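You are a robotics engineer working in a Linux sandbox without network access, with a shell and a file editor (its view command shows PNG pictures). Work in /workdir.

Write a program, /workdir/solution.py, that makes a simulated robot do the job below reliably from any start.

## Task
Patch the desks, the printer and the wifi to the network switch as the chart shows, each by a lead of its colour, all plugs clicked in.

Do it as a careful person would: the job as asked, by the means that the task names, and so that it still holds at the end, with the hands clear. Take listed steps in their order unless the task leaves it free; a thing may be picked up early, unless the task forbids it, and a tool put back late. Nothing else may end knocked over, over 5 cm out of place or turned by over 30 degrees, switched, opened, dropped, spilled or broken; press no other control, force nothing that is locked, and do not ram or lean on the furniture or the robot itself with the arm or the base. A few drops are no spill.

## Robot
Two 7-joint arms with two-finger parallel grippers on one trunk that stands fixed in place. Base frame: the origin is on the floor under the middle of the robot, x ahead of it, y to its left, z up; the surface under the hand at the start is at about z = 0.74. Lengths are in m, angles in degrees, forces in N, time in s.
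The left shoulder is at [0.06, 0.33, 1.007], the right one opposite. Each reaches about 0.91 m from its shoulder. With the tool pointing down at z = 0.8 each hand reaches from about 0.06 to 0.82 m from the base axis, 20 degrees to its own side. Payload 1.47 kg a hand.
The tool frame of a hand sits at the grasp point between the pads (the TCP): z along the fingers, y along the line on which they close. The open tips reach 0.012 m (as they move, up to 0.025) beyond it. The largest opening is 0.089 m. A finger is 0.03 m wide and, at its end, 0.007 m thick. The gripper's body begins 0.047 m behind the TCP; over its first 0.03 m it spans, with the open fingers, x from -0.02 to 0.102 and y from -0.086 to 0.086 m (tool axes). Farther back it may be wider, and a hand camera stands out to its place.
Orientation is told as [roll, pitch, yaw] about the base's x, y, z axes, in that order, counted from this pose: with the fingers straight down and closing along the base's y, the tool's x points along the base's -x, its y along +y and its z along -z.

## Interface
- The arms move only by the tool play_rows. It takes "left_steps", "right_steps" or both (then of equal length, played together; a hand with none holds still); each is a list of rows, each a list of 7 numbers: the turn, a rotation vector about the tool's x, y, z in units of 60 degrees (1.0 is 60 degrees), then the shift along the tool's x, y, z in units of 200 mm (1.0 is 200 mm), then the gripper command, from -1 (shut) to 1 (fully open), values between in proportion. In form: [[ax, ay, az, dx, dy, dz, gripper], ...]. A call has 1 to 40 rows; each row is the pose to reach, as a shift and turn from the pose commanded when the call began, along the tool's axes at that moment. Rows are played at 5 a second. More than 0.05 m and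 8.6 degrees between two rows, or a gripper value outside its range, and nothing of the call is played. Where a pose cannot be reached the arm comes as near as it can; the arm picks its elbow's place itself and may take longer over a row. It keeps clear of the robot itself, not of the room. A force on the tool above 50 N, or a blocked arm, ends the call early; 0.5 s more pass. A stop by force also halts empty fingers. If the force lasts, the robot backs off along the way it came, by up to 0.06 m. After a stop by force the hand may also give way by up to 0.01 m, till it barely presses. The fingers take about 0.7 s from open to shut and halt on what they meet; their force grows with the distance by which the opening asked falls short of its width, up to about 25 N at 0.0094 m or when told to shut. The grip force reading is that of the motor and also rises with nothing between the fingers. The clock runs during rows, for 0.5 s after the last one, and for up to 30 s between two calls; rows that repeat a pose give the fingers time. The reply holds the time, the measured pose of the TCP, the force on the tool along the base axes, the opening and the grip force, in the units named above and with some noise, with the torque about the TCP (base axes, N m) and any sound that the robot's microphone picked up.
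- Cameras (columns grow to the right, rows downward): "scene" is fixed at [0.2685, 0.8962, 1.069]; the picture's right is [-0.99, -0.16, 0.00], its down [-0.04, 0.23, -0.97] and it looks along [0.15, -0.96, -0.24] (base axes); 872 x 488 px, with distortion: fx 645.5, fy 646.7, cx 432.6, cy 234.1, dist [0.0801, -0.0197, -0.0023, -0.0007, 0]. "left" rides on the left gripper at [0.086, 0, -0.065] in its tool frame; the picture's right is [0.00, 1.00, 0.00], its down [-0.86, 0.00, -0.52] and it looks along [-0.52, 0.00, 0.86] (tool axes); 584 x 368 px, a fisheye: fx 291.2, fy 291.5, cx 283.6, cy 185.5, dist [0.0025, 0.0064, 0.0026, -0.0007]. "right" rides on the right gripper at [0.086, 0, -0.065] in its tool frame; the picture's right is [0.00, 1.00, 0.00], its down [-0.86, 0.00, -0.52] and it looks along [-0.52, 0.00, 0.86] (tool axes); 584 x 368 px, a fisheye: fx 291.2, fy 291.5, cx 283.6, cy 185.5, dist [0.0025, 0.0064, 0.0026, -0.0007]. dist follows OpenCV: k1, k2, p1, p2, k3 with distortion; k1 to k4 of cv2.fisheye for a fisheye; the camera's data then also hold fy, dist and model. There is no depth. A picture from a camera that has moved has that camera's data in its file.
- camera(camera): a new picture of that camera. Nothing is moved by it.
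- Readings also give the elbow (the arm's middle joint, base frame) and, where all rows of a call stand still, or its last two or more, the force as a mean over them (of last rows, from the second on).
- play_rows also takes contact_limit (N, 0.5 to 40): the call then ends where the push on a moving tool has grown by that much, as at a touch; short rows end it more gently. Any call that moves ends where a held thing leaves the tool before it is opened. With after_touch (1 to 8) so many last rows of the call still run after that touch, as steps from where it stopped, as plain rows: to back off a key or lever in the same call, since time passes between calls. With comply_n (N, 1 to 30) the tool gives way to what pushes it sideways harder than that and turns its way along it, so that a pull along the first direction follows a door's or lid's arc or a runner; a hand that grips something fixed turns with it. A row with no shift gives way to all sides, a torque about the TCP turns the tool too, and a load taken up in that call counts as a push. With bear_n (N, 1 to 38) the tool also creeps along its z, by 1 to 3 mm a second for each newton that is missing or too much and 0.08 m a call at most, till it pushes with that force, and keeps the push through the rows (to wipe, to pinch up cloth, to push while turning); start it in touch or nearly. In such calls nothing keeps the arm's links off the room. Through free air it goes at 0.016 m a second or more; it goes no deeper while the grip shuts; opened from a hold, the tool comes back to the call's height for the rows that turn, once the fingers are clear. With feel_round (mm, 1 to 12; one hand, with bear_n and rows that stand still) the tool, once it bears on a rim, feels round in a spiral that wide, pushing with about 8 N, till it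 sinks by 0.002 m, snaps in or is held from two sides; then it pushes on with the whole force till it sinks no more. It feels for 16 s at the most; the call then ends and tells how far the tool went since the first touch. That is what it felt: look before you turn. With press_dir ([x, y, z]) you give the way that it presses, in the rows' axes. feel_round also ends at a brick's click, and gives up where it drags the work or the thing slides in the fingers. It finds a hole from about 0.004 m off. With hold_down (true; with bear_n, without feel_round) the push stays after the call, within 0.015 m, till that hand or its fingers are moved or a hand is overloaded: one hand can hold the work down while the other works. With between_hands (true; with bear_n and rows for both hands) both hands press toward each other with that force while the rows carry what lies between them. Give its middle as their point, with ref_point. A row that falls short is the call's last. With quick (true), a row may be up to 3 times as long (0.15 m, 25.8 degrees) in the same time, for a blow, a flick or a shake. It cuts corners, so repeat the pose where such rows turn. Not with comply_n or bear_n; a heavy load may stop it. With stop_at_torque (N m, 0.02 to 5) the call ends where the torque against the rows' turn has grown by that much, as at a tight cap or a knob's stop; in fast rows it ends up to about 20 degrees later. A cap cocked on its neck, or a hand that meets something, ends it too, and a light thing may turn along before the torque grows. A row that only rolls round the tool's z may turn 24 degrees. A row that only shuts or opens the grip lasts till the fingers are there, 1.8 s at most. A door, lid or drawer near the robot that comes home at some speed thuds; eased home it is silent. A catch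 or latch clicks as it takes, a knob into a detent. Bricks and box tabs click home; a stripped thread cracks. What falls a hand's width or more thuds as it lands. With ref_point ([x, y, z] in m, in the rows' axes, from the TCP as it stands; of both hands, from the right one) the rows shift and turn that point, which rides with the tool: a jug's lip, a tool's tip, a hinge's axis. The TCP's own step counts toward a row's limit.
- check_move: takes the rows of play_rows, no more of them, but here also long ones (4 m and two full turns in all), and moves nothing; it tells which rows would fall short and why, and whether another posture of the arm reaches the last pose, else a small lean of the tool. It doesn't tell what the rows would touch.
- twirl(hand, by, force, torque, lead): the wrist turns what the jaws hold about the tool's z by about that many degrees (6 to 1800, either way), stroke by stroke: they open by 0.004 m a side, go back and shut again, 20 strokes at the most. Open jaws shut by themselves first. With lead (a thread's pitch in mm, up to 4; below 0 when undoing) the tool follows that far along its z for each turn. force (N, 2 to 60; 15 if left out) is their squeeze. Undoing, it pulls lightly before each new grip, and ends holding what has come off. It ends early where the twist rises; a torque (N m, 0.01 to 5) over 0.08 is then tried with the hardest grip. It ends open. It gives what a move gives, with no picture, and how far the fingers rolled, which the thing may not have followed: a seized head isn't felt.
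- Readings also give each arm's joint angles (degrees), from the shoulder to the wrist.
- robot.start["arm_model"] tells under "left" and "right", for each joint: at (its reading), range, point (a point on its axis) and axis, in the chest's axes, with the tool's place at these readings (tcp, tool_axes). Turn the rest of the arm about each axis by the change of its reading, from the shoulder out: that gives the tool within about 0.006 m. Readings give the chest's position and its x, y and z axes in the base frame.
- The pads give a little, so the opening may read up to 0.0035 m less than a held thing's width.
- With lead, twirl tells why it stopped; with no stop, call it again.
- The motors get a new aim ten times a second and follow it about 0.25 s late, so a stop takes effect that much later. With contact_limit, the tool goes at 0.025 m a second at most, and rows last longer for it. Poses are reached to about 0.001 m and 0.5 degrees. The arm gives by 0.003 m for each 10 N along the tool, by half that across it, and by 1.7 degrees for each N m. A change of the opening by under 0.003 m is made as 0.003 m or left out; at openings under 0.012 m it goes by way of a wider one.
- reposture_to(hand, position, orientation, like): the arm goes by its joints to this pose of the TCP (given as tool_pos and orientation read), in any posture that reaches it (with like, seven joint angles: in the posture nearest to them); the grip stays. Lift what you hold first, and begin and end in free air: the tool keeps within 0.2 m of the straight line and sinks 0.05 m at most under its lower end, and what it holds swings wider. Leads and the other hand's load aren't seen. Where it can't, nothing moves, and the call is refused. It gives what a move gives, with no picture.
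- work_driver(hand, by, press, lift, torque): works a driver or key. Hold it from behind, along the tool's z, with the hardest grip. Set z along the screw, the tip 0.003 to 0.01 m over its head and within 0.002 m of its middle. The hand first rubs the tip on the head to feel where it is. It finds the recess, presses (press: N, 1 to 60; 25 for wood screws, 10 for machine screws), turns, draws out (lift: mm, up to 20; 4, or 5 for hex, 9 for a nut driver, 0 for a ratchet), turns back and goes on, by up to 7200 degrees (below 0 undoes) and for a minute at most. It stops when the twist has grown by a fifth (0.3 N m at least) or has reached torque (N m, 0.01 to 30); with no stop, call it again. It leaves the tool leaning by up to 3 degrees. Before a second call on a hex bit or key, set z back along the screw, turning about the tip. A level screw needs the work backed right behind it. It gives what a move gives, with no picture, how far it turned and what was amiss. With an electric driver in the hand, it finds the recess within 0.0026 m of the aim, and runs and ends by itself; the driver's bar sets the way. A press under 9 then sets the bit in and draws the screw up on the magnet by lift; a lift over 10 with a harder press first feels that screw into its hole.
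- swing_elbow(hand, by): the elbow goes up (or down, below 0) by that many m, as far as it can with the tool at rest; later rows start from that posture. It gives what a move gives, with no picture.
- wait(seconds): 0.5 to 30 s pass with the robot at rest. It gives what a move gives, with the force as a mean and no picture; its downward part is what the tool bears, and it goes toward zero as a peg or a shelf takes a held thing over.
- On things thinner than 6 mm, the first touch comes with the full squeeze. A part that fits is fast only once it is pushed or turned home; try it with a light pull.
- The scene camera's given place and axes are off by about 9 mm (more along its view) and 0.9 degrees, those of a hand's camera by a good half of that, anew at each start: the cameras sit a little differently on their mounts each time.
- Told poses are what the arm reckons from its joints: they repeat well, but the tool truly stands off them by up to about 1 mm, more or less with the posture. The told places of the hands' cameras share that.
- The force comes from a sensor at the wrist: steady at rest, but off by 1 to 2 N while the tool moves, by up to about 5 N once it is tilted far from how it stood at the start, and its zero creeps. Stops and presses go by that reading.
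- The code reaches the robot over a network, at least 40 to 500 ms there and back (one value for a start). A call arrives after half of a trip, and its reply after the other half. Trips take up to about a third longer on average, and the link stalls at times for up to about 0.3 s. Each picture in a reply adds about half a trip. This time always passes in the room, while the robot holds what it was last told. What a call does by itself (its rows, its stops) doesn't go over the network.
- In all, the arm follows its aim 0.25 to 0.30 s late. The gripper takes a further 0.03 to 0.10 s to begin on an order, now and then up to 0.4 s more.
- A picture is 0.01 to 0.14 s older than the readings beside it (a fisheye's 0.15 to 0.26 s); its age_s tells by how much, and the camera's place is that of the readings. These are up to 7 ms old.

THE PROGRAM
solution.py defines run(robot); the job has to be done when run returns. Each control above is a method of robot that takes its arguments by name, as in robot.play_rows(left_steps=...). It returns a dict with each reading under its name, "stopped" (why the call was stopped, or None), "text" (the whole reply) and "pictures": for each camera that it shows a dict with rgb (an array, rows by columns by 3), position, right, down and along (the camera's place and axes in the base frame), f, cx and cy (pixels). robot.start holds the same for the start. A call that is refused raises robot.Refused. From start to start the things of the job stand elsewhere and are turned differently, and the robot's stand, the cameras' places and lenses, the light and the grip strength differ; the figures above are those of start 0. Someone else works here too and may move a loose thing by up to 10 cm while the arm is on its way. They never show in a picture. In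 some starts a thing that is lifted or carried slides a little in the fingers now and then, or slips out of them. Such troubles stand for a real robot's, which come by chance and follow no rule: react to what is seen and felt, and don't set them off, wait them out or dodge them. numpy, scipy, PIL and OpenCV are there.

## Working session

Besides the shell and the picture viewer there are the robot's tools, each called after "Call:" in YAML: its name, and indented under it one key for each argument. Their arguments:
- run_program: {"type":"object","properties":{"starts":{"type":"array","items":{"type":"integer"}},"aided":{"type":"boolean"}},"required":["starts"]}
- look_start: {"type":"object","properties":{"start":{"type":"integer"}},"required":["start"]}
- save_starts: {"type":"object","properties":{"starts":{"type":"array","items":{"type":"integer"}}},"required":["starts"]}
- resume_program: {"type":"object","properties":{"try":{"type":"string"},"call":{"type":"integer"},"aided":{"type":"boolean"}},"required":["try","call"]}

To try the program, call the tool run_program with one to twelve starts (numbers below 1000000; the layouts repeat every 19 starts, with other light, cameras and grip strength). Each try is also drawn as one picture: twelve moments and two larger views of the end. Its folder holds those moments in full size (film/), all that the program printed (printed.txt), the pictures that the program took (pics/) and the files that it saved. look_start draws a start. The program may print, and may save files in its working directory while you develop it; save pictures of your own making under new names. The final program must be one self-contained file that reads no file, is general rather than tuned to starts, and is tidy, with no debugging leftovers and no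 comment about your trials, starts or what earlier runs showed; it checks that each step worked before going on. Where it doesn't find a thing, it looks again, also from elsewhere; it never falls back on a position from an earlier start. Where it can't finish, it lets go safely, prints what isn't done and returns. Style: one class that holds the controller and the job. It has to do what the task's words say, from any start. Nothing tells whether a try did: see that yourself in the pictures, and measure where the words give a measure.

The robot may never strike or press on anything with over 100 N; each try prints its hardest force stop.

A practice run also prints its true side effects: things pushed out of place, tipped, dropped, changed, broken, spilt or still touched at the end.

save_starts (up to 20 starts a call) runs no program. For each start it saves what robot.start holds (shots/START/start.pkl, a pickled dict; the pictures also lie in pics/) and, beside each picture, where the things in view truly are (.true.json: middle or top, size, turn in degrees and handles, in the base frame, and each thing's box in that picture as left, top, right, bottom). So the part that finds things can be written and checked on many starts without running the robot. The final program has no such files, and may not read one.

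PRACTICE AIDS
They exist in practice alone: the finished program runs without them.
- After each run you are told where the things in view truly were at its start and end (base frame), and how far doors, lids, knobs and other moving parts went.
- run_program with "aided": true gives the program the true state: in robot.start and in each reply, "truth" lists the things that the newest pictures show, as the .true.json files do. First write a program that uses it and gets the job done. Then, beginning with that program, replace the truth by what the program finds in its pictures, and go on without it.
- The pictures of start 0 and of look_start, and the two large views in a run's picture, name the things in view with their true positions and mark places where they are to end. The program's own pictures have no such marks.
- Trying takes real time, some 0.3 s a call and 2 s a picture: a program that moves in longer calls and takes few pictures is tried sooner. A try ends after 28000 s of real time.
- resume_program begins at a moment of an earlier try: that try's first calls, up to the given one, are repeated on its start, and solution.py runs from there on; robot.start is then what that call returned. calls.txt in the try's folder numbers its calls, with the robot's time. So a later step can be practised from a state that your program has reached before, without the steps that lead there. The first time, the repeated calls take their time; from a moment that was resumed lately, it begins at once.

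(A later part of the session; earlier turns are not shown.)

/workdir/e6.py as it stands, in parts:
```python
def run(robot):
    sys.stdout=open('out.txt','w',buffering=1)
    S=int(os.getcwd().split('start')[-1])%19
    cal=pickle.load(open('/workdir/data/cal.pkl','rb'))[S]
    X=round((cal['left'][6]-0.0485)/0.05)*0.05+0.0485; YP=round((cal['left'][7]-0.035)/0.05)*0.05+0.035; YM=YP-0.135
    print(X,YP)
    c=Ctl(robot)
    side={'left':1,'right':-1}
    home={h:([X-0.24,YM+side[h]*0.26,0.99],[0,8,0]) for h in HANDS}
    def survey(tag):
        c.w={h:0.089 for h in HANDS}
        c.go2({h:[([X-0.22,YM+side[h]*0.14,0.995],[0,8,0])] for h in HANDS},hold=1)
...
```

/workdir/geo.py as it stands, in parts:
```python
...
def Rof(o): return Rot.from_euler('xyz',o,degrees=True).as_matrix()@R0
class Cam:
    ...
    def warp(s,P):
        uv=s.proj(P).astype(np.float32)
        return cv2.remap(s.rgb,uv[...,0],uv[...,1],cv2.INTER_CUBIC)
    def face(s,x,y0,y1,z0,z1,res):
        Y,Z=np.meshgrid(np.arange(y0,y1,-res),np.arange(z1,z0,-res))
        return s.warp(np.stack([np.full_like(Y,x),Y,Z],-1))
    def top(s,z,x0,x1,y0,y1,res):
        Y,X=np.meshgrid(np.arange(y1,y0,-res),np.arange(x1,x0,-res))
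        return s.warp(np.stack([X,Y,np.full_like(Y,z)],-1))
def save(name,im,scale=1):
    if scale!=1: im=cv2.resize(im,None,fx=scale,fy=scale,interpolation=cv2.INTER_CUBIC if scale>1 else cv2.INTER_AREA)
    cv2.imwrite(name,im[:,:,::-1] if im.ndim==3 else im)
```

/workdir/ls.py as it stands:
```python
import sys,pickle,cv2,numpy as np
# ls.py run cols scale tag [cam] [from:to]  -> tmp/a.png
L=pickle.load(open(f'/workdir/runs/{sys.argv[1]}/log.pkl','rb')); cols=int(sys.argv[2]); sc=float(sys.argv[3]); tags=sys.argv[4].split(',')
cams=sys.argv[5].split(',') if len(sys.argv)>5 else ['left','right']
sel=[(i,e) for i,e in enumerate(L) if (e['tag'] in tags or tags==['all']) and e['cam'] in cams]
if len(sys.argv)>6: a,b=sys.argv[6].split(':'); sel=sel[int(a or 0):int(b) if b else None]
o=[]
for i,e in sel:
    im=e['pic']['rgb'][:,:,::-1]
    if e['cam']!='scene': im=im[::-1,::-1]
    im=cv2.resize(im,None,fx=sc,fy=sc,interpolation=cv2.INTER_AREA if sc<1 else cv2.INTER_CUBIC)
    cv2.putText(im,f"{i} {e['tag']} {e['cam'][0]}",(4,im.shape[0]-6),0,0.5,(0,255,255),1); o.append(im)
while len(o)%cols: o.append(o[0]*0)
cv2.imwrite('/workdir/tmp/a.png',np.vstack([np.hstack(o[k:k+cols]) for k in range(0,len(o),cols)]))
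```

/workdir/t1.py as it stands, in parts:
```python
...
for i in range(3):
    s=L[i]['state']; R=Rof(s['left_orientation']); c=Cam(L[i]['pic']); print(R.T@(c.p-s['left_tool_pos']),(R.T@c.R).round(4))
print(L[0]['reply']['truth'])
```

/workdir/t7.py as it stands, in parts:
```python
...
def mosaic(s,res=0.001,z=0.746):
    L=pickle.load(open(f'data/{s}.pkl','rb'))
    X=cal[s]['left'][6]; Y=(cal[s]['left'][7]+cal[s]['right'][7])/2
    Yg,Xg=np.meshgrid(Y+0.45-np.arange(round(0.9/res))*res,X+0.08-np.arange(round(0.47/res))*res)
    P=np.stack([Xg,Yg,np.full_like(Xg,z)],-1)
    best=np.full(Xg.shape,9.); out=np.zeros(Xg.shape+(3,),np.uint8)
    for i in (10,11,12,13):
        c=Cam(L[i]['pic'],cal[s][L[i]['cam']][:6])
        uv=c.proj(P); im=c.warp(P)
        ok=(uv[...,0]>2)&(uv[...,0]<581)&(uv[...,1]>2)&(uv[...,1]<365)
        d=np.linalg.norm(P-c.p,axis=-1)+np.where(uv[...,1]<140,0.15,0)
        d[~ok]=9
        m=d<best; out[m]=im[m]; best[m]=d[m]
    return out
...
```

View /workdir/tmp/b.png

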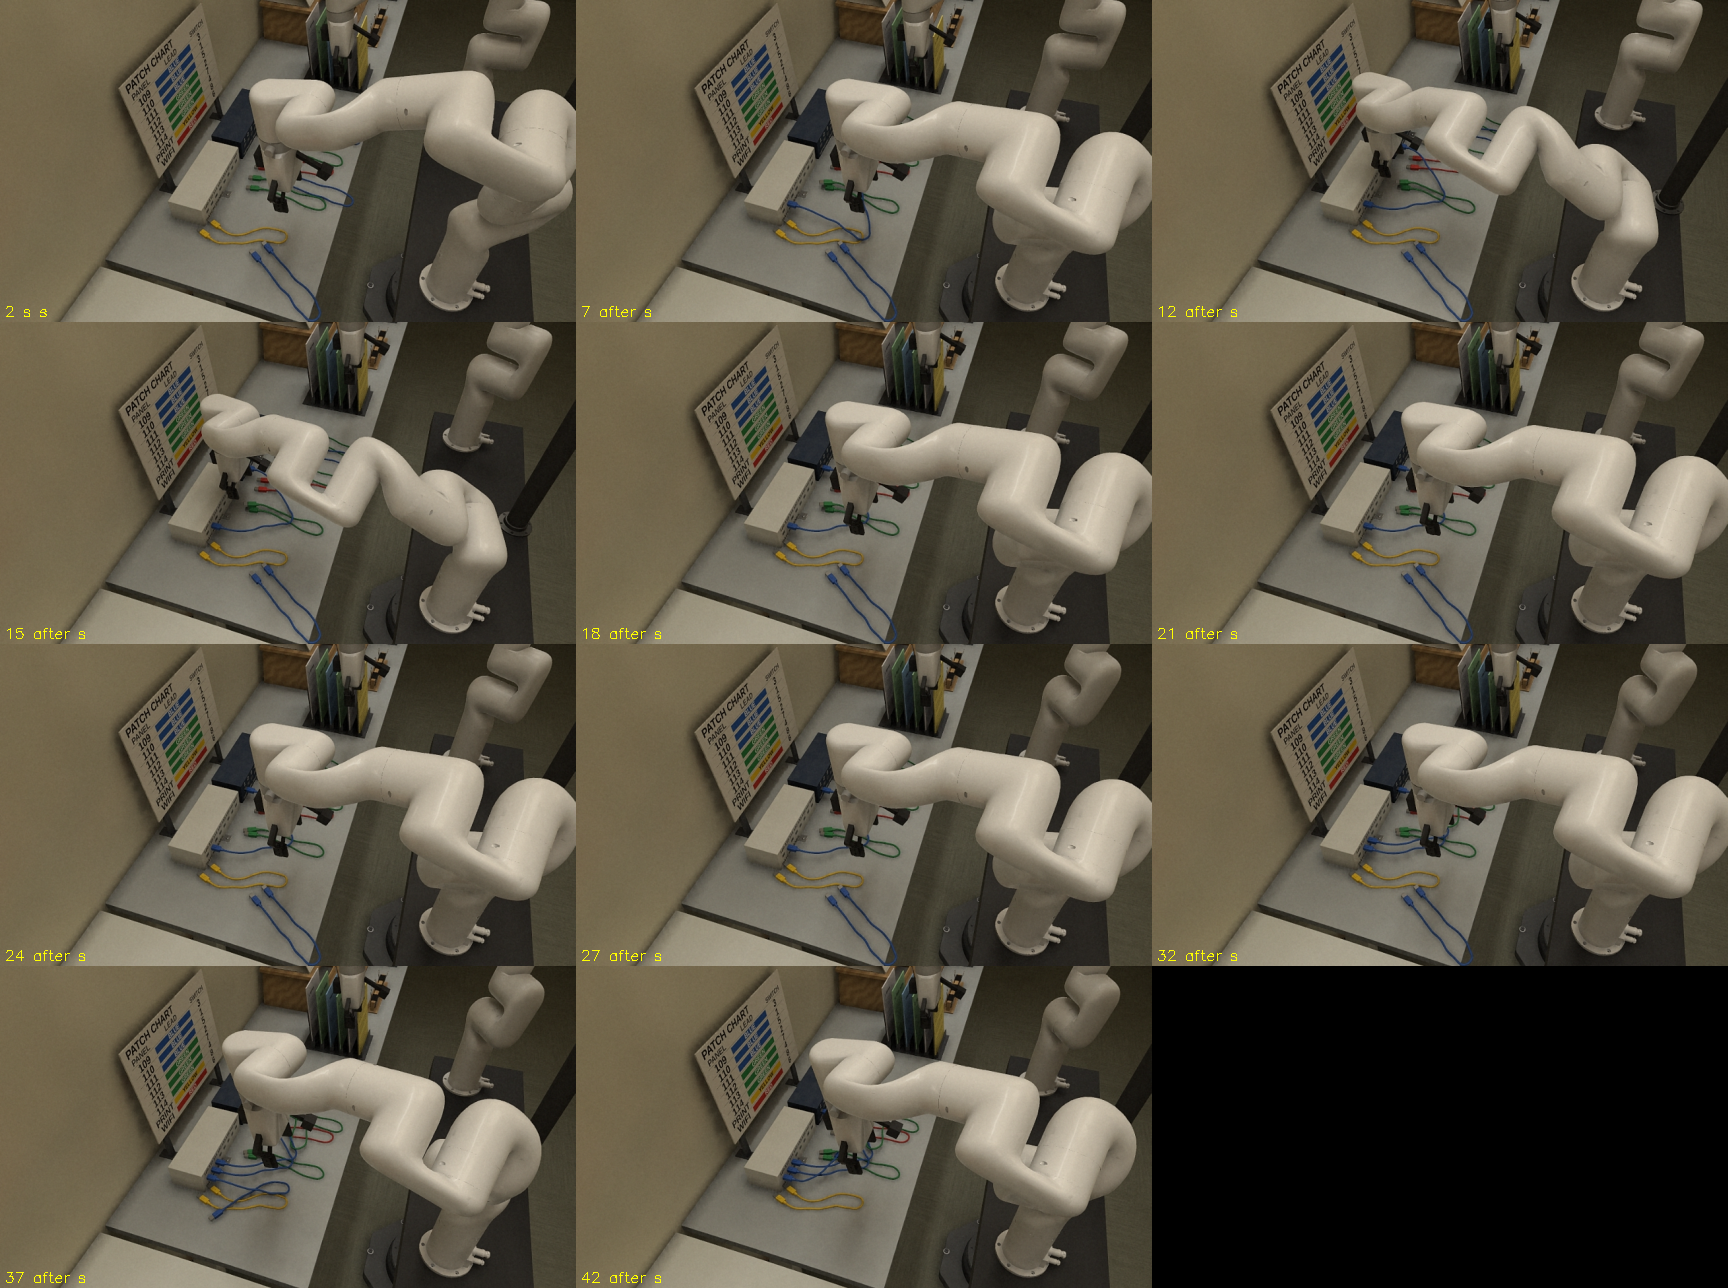

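View /workdir/tmp/a.png

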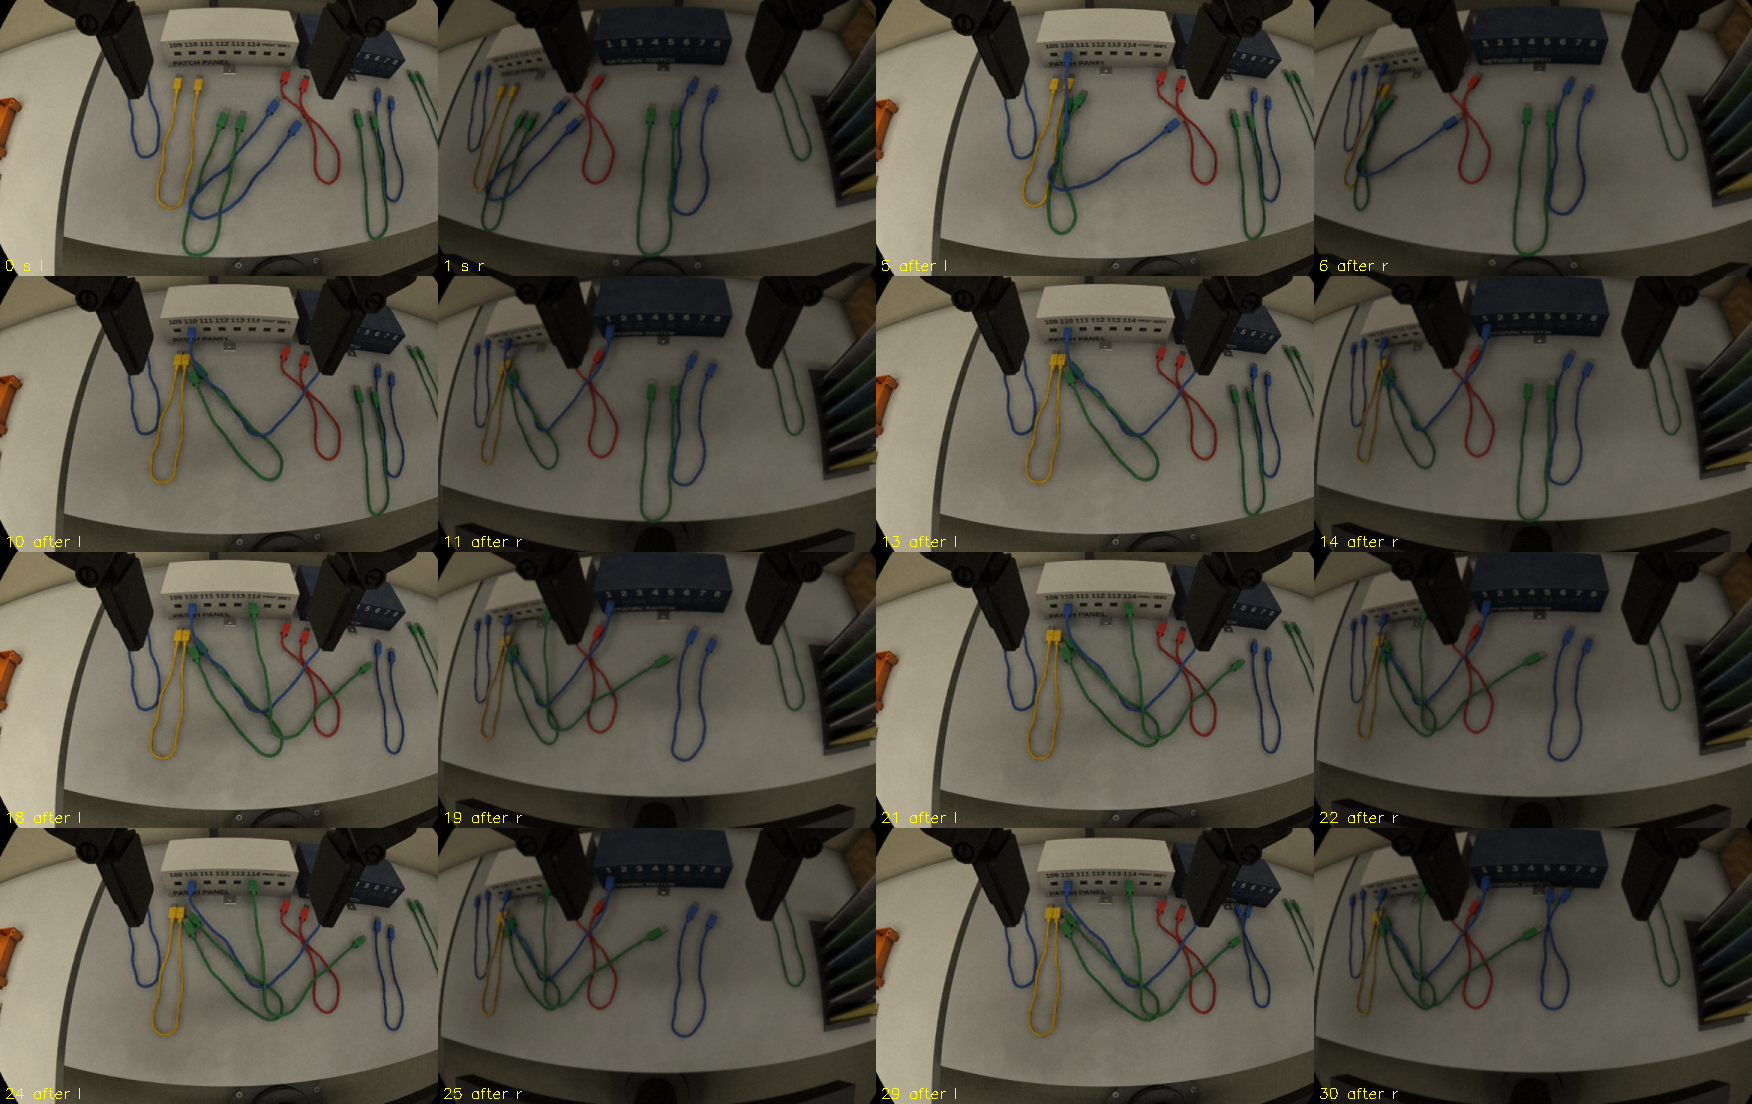

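```bash
cd /workdir
python3 - <<'E'
import pickle,cv2,numpy as np
o=[]
for s in (0,2,17):
    L=pickle.load(open(f'/workdir/runs/009_start{s}/log.pkl','rb'))
    sel=[e for e in L if e['tag'] in('pre','in')][:6]
    for e in sel:
        im=e['pic']['rgb'][::-1,::-1,::-1][60:300,220:380]
        o.append(cv2.resize(im,None,fx=1.8,fy=1.8,interpolation=cv2.INTER_CUBIC))
cv2.imwrite('/workdir/tmp/a.png',np.vstack([np.hstack(o[k:k+6]) for k in range(0,18,6)]))
E
grep -h -a "snap" runs/009_start*/out.txt | sed -e 's/T=\[[^]]*\]//' -e "s/'stops so far[^']*'//" | cut -c1-250; grep -a -h "shut" runs/009_start*/out.txt | sed 's/.* w=\([0-9.]*\) ff=\([0-9.]*\).*/\1 \2/' | tr '\n' ';'
```

```text
  push left t=80.3 r=114 cmd=[0.5345 0.143  0.8015] pos=[0.5295, 0.1428, 0.8005] o=[0.1, 0.7, 0.0] F=[-8.9, -0.4, 2.1]  w=0.0144 ff=25.2 ['heard: snap'] 
  feel right t=139.3 r=196 cmd=[ 0.5309 -0.0139  0.8023] pos=[0.5309, -0.0139, 0.8023] o=[-2.1, 7.9, 0.1] F=[-0.6, 1.0, 0.9]  w=0.0148 ff=24.7 ['the right tool went since the first touch: [0.0098, 0.0, 0.0001]', 'heard: snap', , 'stopped in row 3 (ri
  feel right t=52.7 r=98 cmd=[0.6315 0.0137 0.8034] pos=[0.6315, 0.0137, 0.8034] o=[-1.4, 3.8, -0.1] F=[-0.1, 0.5, -1.0]  w=0.0144 ff=28.5 ['the right tool went since the first touch: [0.0144, 0.0, 0.002]', 'heard: snap', 'stopped in row 3 (right han
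  push left t=30.0 r=52 cmd=[0.6875 0.305  0.8015] pos=[0.6818, 0.305, 0.803] o=[0.1, 0.9, -0.2] F=[-17.0, 0.7, 7.8]  w=0.0144 ff=25.7 ['heard: snap'] 
  push left t=180.9 r=226 cmd=[0.6875 0.277  0.8015] pos=[0.6783, 0.2767, 0.8028] o=[0.6, 1.3, -0.3] F=[-21.4, 1.7, 8.1]  w=0.0144 ff=25.9 ['heard: snap', ] 
  feel left t=210.7 r=269 cmd=[0.6823 0.3331 0.804 ] pos=[0.6823, 0.3331, 0.804] o=[0.4, 6.3, -0.1] F=[-8.0, 1.7, 5.5]  w=0.0144 ff=26.0 ['the left tool went since the first touch: [0.0112, -0.0001, 0.0011]', 'heard: snap', , 'stopped in row 3 (left 
  push left t=20.1 r=27 cmd=[0.5875 0.255  0.8015] pos=[0.5796, 0.2547, 0.8013] o=[0.2, 1.0, 0.1] F=[-20.3, 1.6, 8.8]  w=0.0145 ff=28.3 ['heard: snap'] 
  feel right t=45.1 r=62 cmd=[0.5829 0.0144 0.8022] pos=[0.5829, 0.0144, 0.8022] o=[-0.5, 3.2, -0.1] F=[-2.9, -0.7, 0.3]  w=0.0145 ff=28.6 ['the right tool went since the first touch: [0.012, 0.0008, 0.0005]', 'heard: snap', 'stopped in row 3 (right 
  push left t=103.2 r=137 cmd=[0.5845 0.199  0.8015] pos=[0.5788, 0.1986, 0.8012] o=[0.1, 0.4, 0.0] F=[-12.0, 2.3, 5.2]  w=0.0145 ff=27.3 ['heard: snap'] 
  push left t=18.5 r=34 cmd=[0.5875 0.305  0.8015] pos=[0.5809, 0.305, 0.8018] o=[0.3, 0.6, 0.0] F=[-17.2, 1.0, 7.7]  w=0.0144 ff=28.0 ['heard: snap'] 
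  push left t=80.1 r=127 cmd=[0.5845 0.193  0.8015] pos=[0.5806, 0.1928, 0.8017] o=[0.2, 0.4, 0.0] F=[-9.0, 0.5, 2.3]  w=0.0144 ff=28.1 ['heard: snap'] 
0.0144 25.2;0.0148 24.6;0.0144 24.7;0.0 17.9;0.0 20.5;0.0148 24.5;0.0 18.4;0.0 20.5;0.0 20.2;0.0 20.3;0.0147 28.2;0.0144 27.9;0.0144 27.9;0.0 22.8;0.0147 27.5;0.0 22.8;0.0 22.4;0.0 22.9;0.0 22.4;0.0 22.5;0.0149 25.9;0.0149 26.2;0.0 21.5;0.0 20.9;0.0 18.4;0.0 21.0;0.0 20.8;0.0144 26.2;0.0149 25.5;0.0149 26.1;0.0145 28.3;0.0145 28.0;0.0 22.7;0.0 22.6;0.0145 27.5;0.0145 27.7;0.0 22.9;0.0 23.0;0.0145 28.7;0.0 23.2;0.0144 28.1;0.0144 27.7;0.0 23.2;0.0144 27.9;0.0041 27.9;0.0036 28.1;0.0144 28.1;0.0 22.9;0.0144 28.1;0.0144 27.9;
```

View /workdir/tmp/a.png

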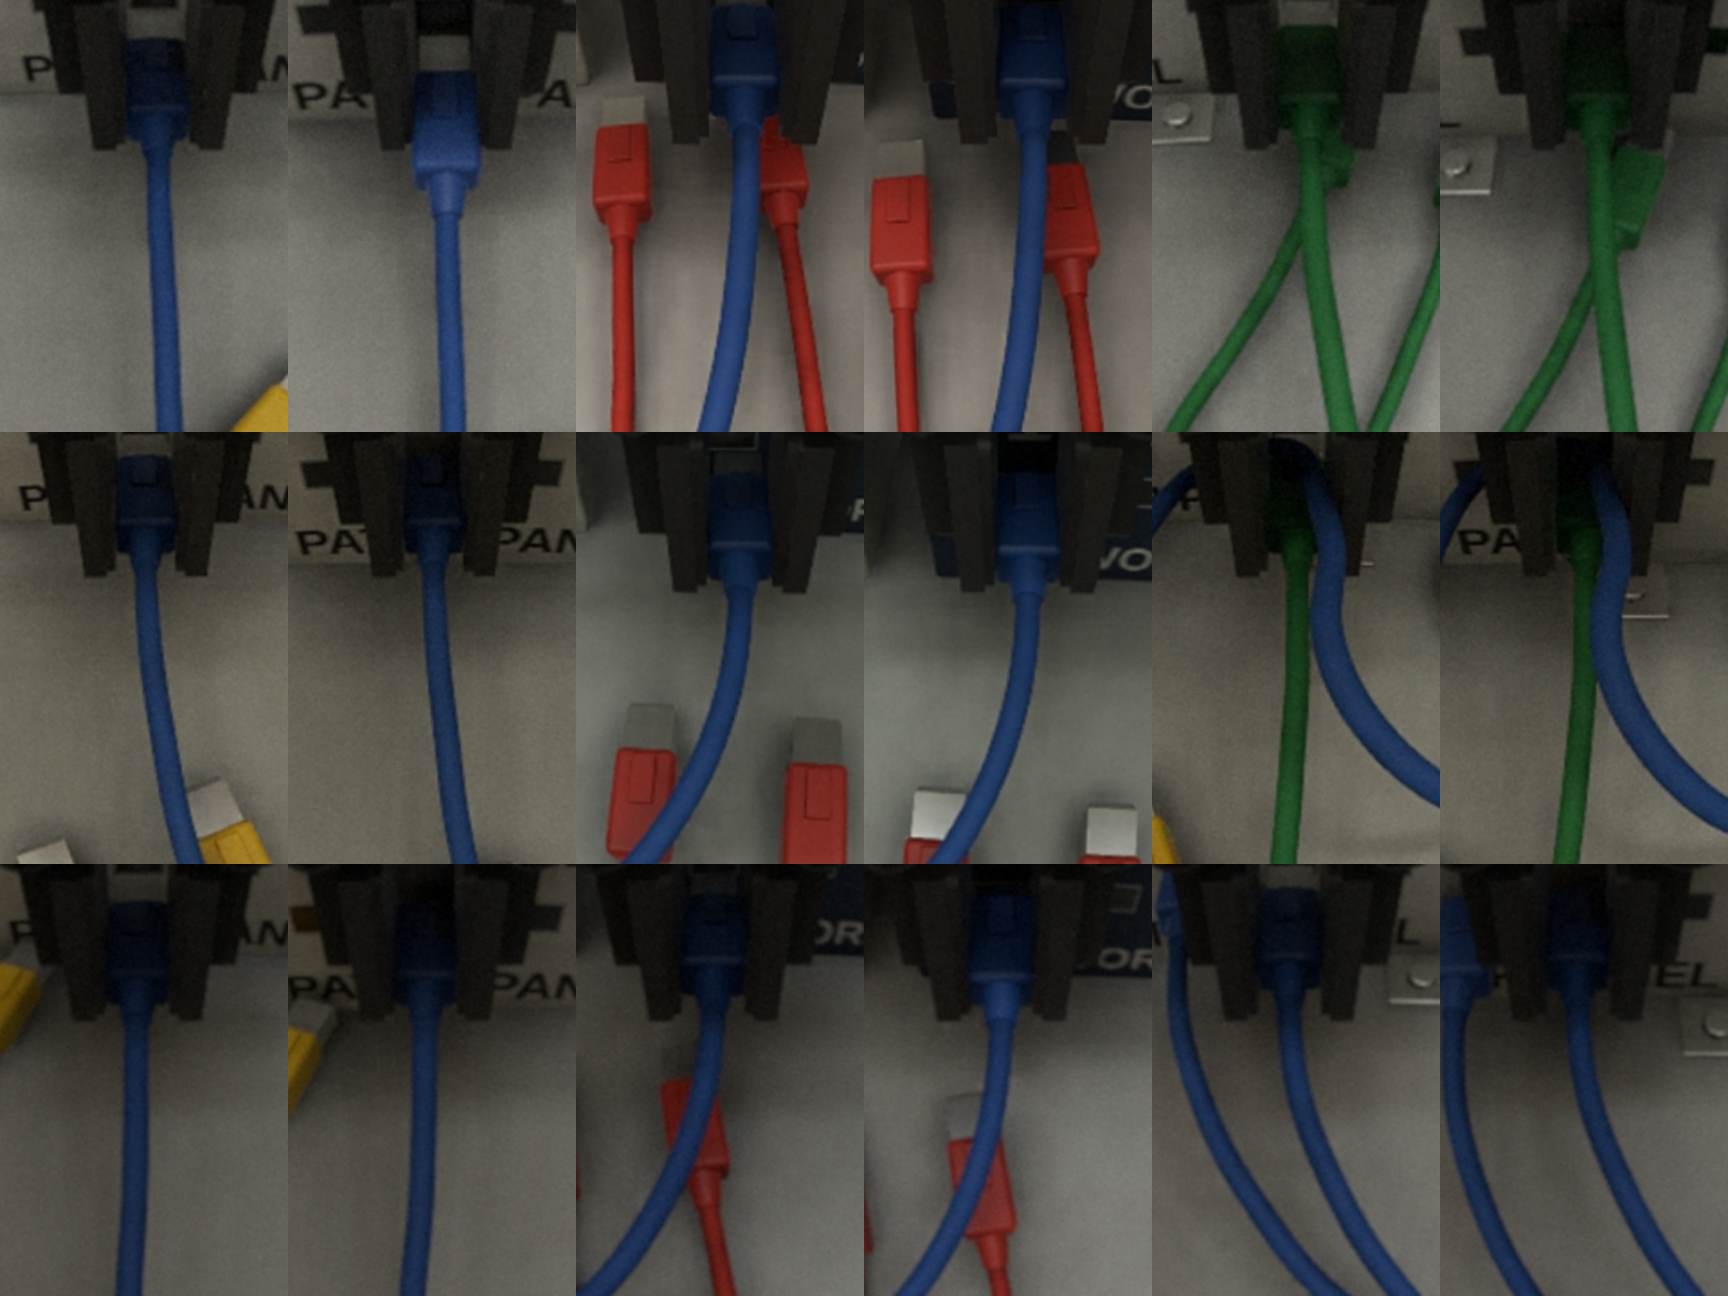

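```bash
cd /workdir; cat > t8.py <<'E'
from geo import *
L=pickle.load(open('runs/008_start0/log.pkl','rb'))
ims=[]
for i,ax in((4,1),(5,0)):
    e=L[i]; c=Cam(e['pic']); p=np.array(e['state']['left_tool_pos']); R=Rof(e['state']['left_orientation'])
    res=0.0004; u=np.arange(-0.13,0.13,res); v=np.arange(-0.16,0.05,res); U,V=np.meshgrid(u,v)
    im=c.warp(p+U[...,None]*R[:,ax]+V[...,None]*R[:,2]); im=(255*(im/255.)**0.6).astype(np.uint8)
    for k in range(-12,13,2): cv2.line(im,(int((k*0.01+0.13)/res),0),(int((k*0.01+0.13)/res),999),(255,0,0) if k==0 else (0,160,255),1)
    for k in range(-16,5,2): cv2.line(im,(0,int((k*0.01+0.16)/res)),(999,int((k*0.01+0.16)/res)),(255,0,0) if k==0 else (0,160,255),1)
    ims.append(im)
save('tmp/a.png',np.hstack(ims))
cal=pickle.load(open('data/cal.pkl','rb'))
o=[]
for s in range(19):
    L=pickle.load(open(f'data/{s}.pkl','rb')); X=cal[s]['left'][6]; Y=(cal[s]['left'][7]+cal[s]['right'][7])/2
    c=Cam(L[13]['pic'],cal[s]['right'][:6])
    Yg,Xg=np.meshgrid(Y-0.25-np.arange(170)*0.002,X+0.16-np.arange(270)*0.002)
    im=c.warp(np.stack([Xg,Yg,np.full_like(Xg,0.741)],-1))
    cv2.line(im,(100,0),(100,999),(255,0,0),1); cv2.line(im,(0,80),(999,80),(255,0,0),1); cv2.putText(im,str(s),(2,14),0,0.5,(255,255,0),1); o.append(im)
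o.append(o[0]*0)
save('tmp/b.png',np.vstack([np.hstack(o[:10]),np.hstack(o[10:])]))
E
python3 t8.py
```

```text
(no output)
```

View /workdir/tmp/a.png

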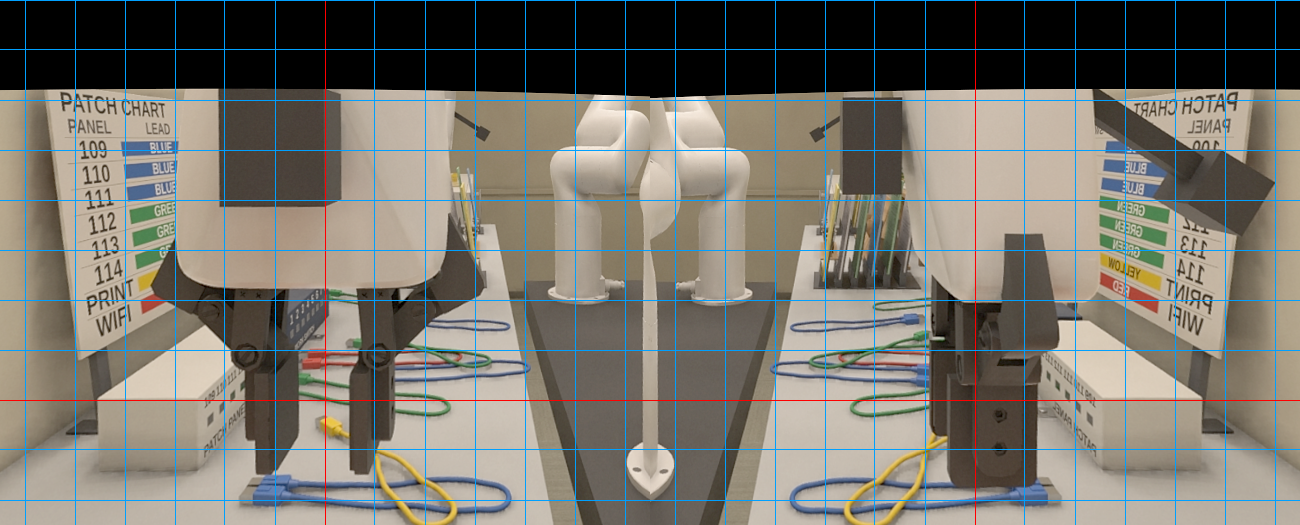

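View /workdir/tmp/b.png

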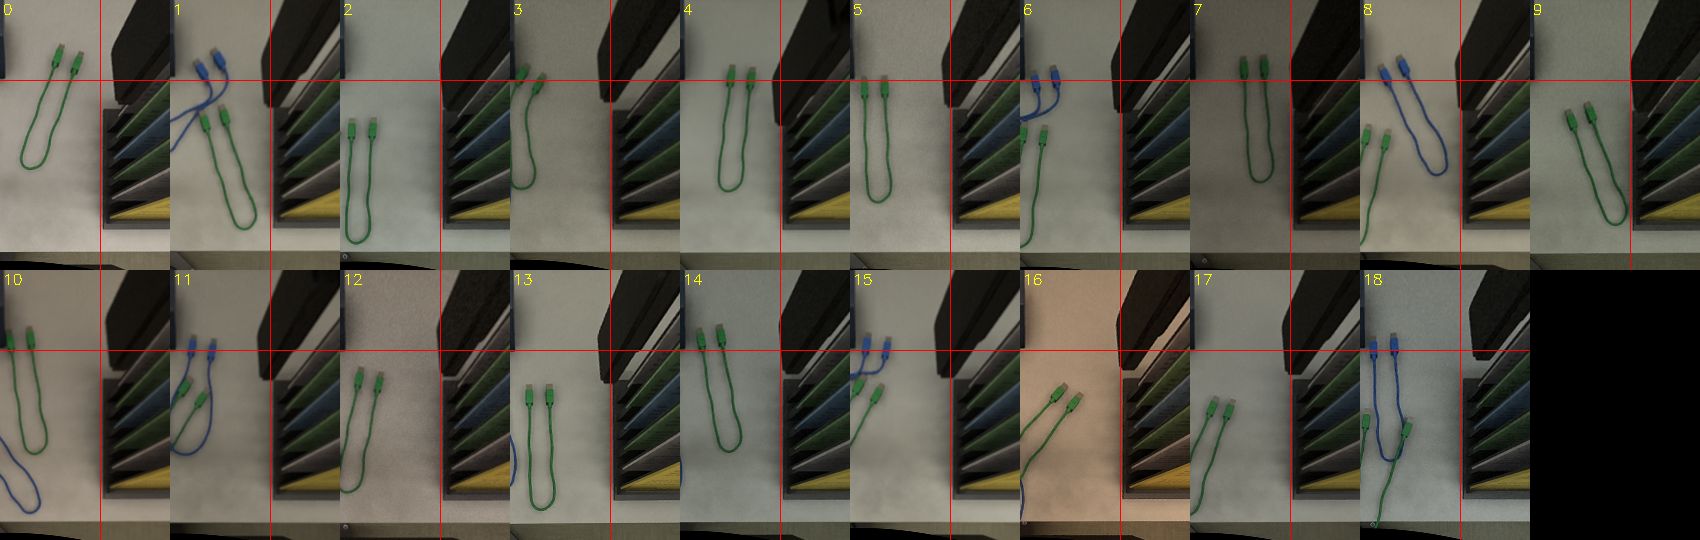

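```bash
cd /workdir
cat > t9.py <<'E'
from geo import *
cal=pickle.load(open('data/cal.pkl','rb'))
W=400
H=np.zeros((W,W)); H2=np.zeros((W,W))
for s in range(19):
    L=pickle.load(open(f'data/{s}.pkl','rb')); X=cal[s]['left'][6]; Y=(cal[s]['left'][7]+cal[s]['right'][7])/2
    for i in (11,12):
        c=Cam(L[i]['pic'],cal[s][L[i]['cam']][:6])
        c.rgb=cv2.GaussianBlur(c.rgb,(0,0),0.8)
        t=c.top(0.743,X-0.33,X-0.03,c.p[1]-0.2,c.p[1]+0.2,0.001).astype(np.float32).reshape(-1,3)
        w=np.median(t,0)
        def ch(t):
            l=np.log(t/w+0.05); return l[:,0]-l[:,1],l[:,2]-l[:,1]
        a,b=ch(t); H+=np.histogram2d(b,a,W,[[-2,2],[-2,2]])[0]
        if i==11:
            f=c.face(X,Y-0.25,Y-0.02,0.755,0.77,0.001).astype(np.float32).reshape(-1,3); g=c.top(0.815,X+0.005,X+0.06,Y-0.15,Y-0.05,0.001).astype(np.float32).reshape(-1,3)
            a,b=ch(np.r_[f,g]); H2+=np.histogram2d(b,a,W,[[-2,2],[-2,2]])[0]
            print(s,w,np.median(f,0),np.median(g,0))
im=np.dstack([np.log1p(H2)/np.log1p(H2).max(),np.log1p(H)/8,np.log1p(H)/8]).clip(0,1)*255
im=cv2.resize(im.astype(np.uint8),None,fx=2,fy=2)
for k in range(0,800,100): im[k]=60; im[:,k]=60
save('tmp/a.png',im)
E
python3 t9.py
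```

```text
Traceback (most recent call last):
  File "/workdir/t9.py", line 16, in <module>
    f=c.face(X,Y-0.25,Y-0.02,0.755,0.77,0.001).astype(np.float32).reshape(-1,3); g=c.top(0.815,X+0.005,X+0.06,Y-0.15,Y-0.05,0.001).astype(np.float32).reshape(-1,3)
      ~~~~~~^^^^^^^^^^^^^^^^^^^^^^^^^^^^^^^^^^
  File "/workdir/geo.py", line 33, in face
    return s.warp(np.stack([np.full_like(Y,x),Y,Z],-1))
           ~~~~~~^^^^^^^^^^^^^^^^^^^^^^^^^^^^^^^^^^^^^^
  File "/workdir/geo.py", line 30, in warp
    return cv2.remap(s.rgb,uv[...,0],uv[...,1],cv2.INTER_CUBIC)
           ~~~~~~~~~^^^^^^^^^^^^^^^^^^^^^^^^^^^^^^^^^^^^^^^^^^^
cv2.error: OpenCV(4.12.0) /io/opencv/modules/imgproc/src/imgwarp.cpp:1703: error: (-215:Assertion failed) !_map1.empty() in function 'remap'
```

View /workdir/tmp/a.png

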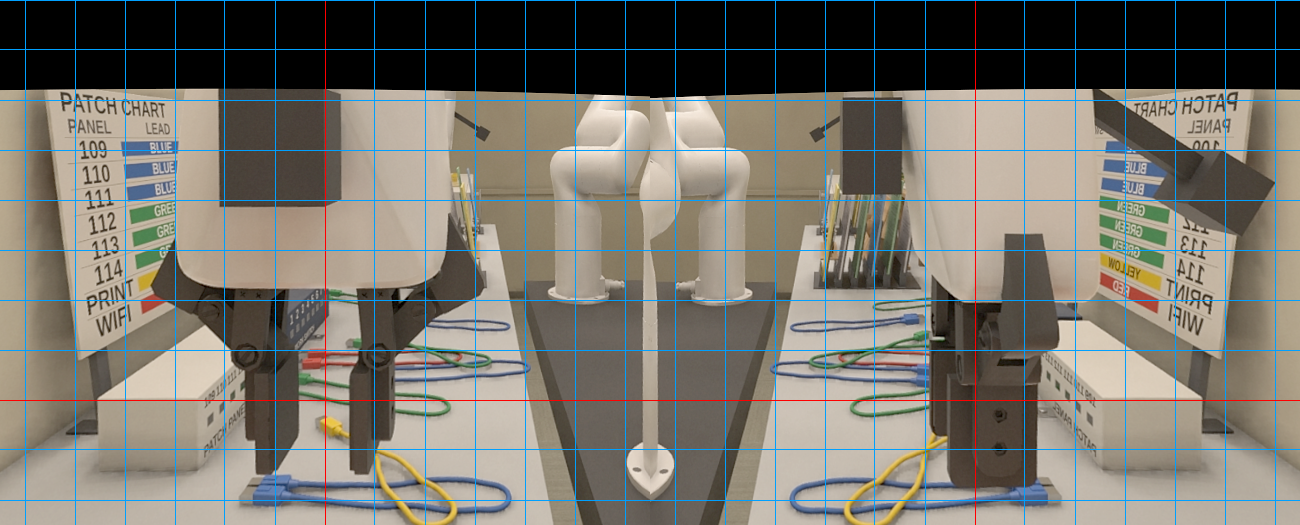

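```bash
cd /workdir; sed -i 's/c.face(X,Y-0.25,Y-0.02,0.755,0.77,0.001)/c.face(X,Y-0.02,Y-0.25,0.76,0.772,0.001)/' t9.py; python3 t9.py
```

```text
0 [145. 139. 130.] [25. 29. 36.] [50. 54. 62.]
1 [128. 124. 111.] [22. 26. 30.] [41. 45. 51.]
2 [119. 122. 113.] [21. 27. 32.] [42. 49. 57.]
3 [114. 113. 101.] [19. 23. 27.] [38. 42. 47.]
4 [133. 134. 123.] [21. 26. 31.] [41. 47. 54.]
5 [116. 113. 103.] [19. 23. 28.] [37. 41. 47.]
6 [118. 118. 106.] [17. 21. 25.] [37. 43. 48.]
7 [91. 87. 77.] [12. 14. 17.] [26. 29. 33.]
8 [132. 128. 113.] [23. 27. 32.] [48. 53. 58.]
9 [113. 115. 102.] [17. 22. 27.] [36. 43. 47.]
10 [139. 129. 115.] [24. 26. 30.] [47. 48. 54.]
11 [117. 110.  99.] [19. 21. 25.] [39. 42. 47.]
12 [135. 125. 115.] [24. 25. 30.] [46. 47. 54.]
13 [132. 130. 118.] [24. 28. 33.] [46. 51. 58.]
14 [122. 125. 117.] [19. 24. 30.] [40. 46. 54.]
15 [115. 113. 103.] [18. 22. 25.] [37. 42. 48.]
16 [147. 123. 101.] [26. 25. 26.] [52. 49. 50.]
17 [119. 119. 110.] [21. 25. 30.] [44. 49. 57.]
18 [110. 113. 109.] [16. 20. 26.] [36. 42. 51.]
```

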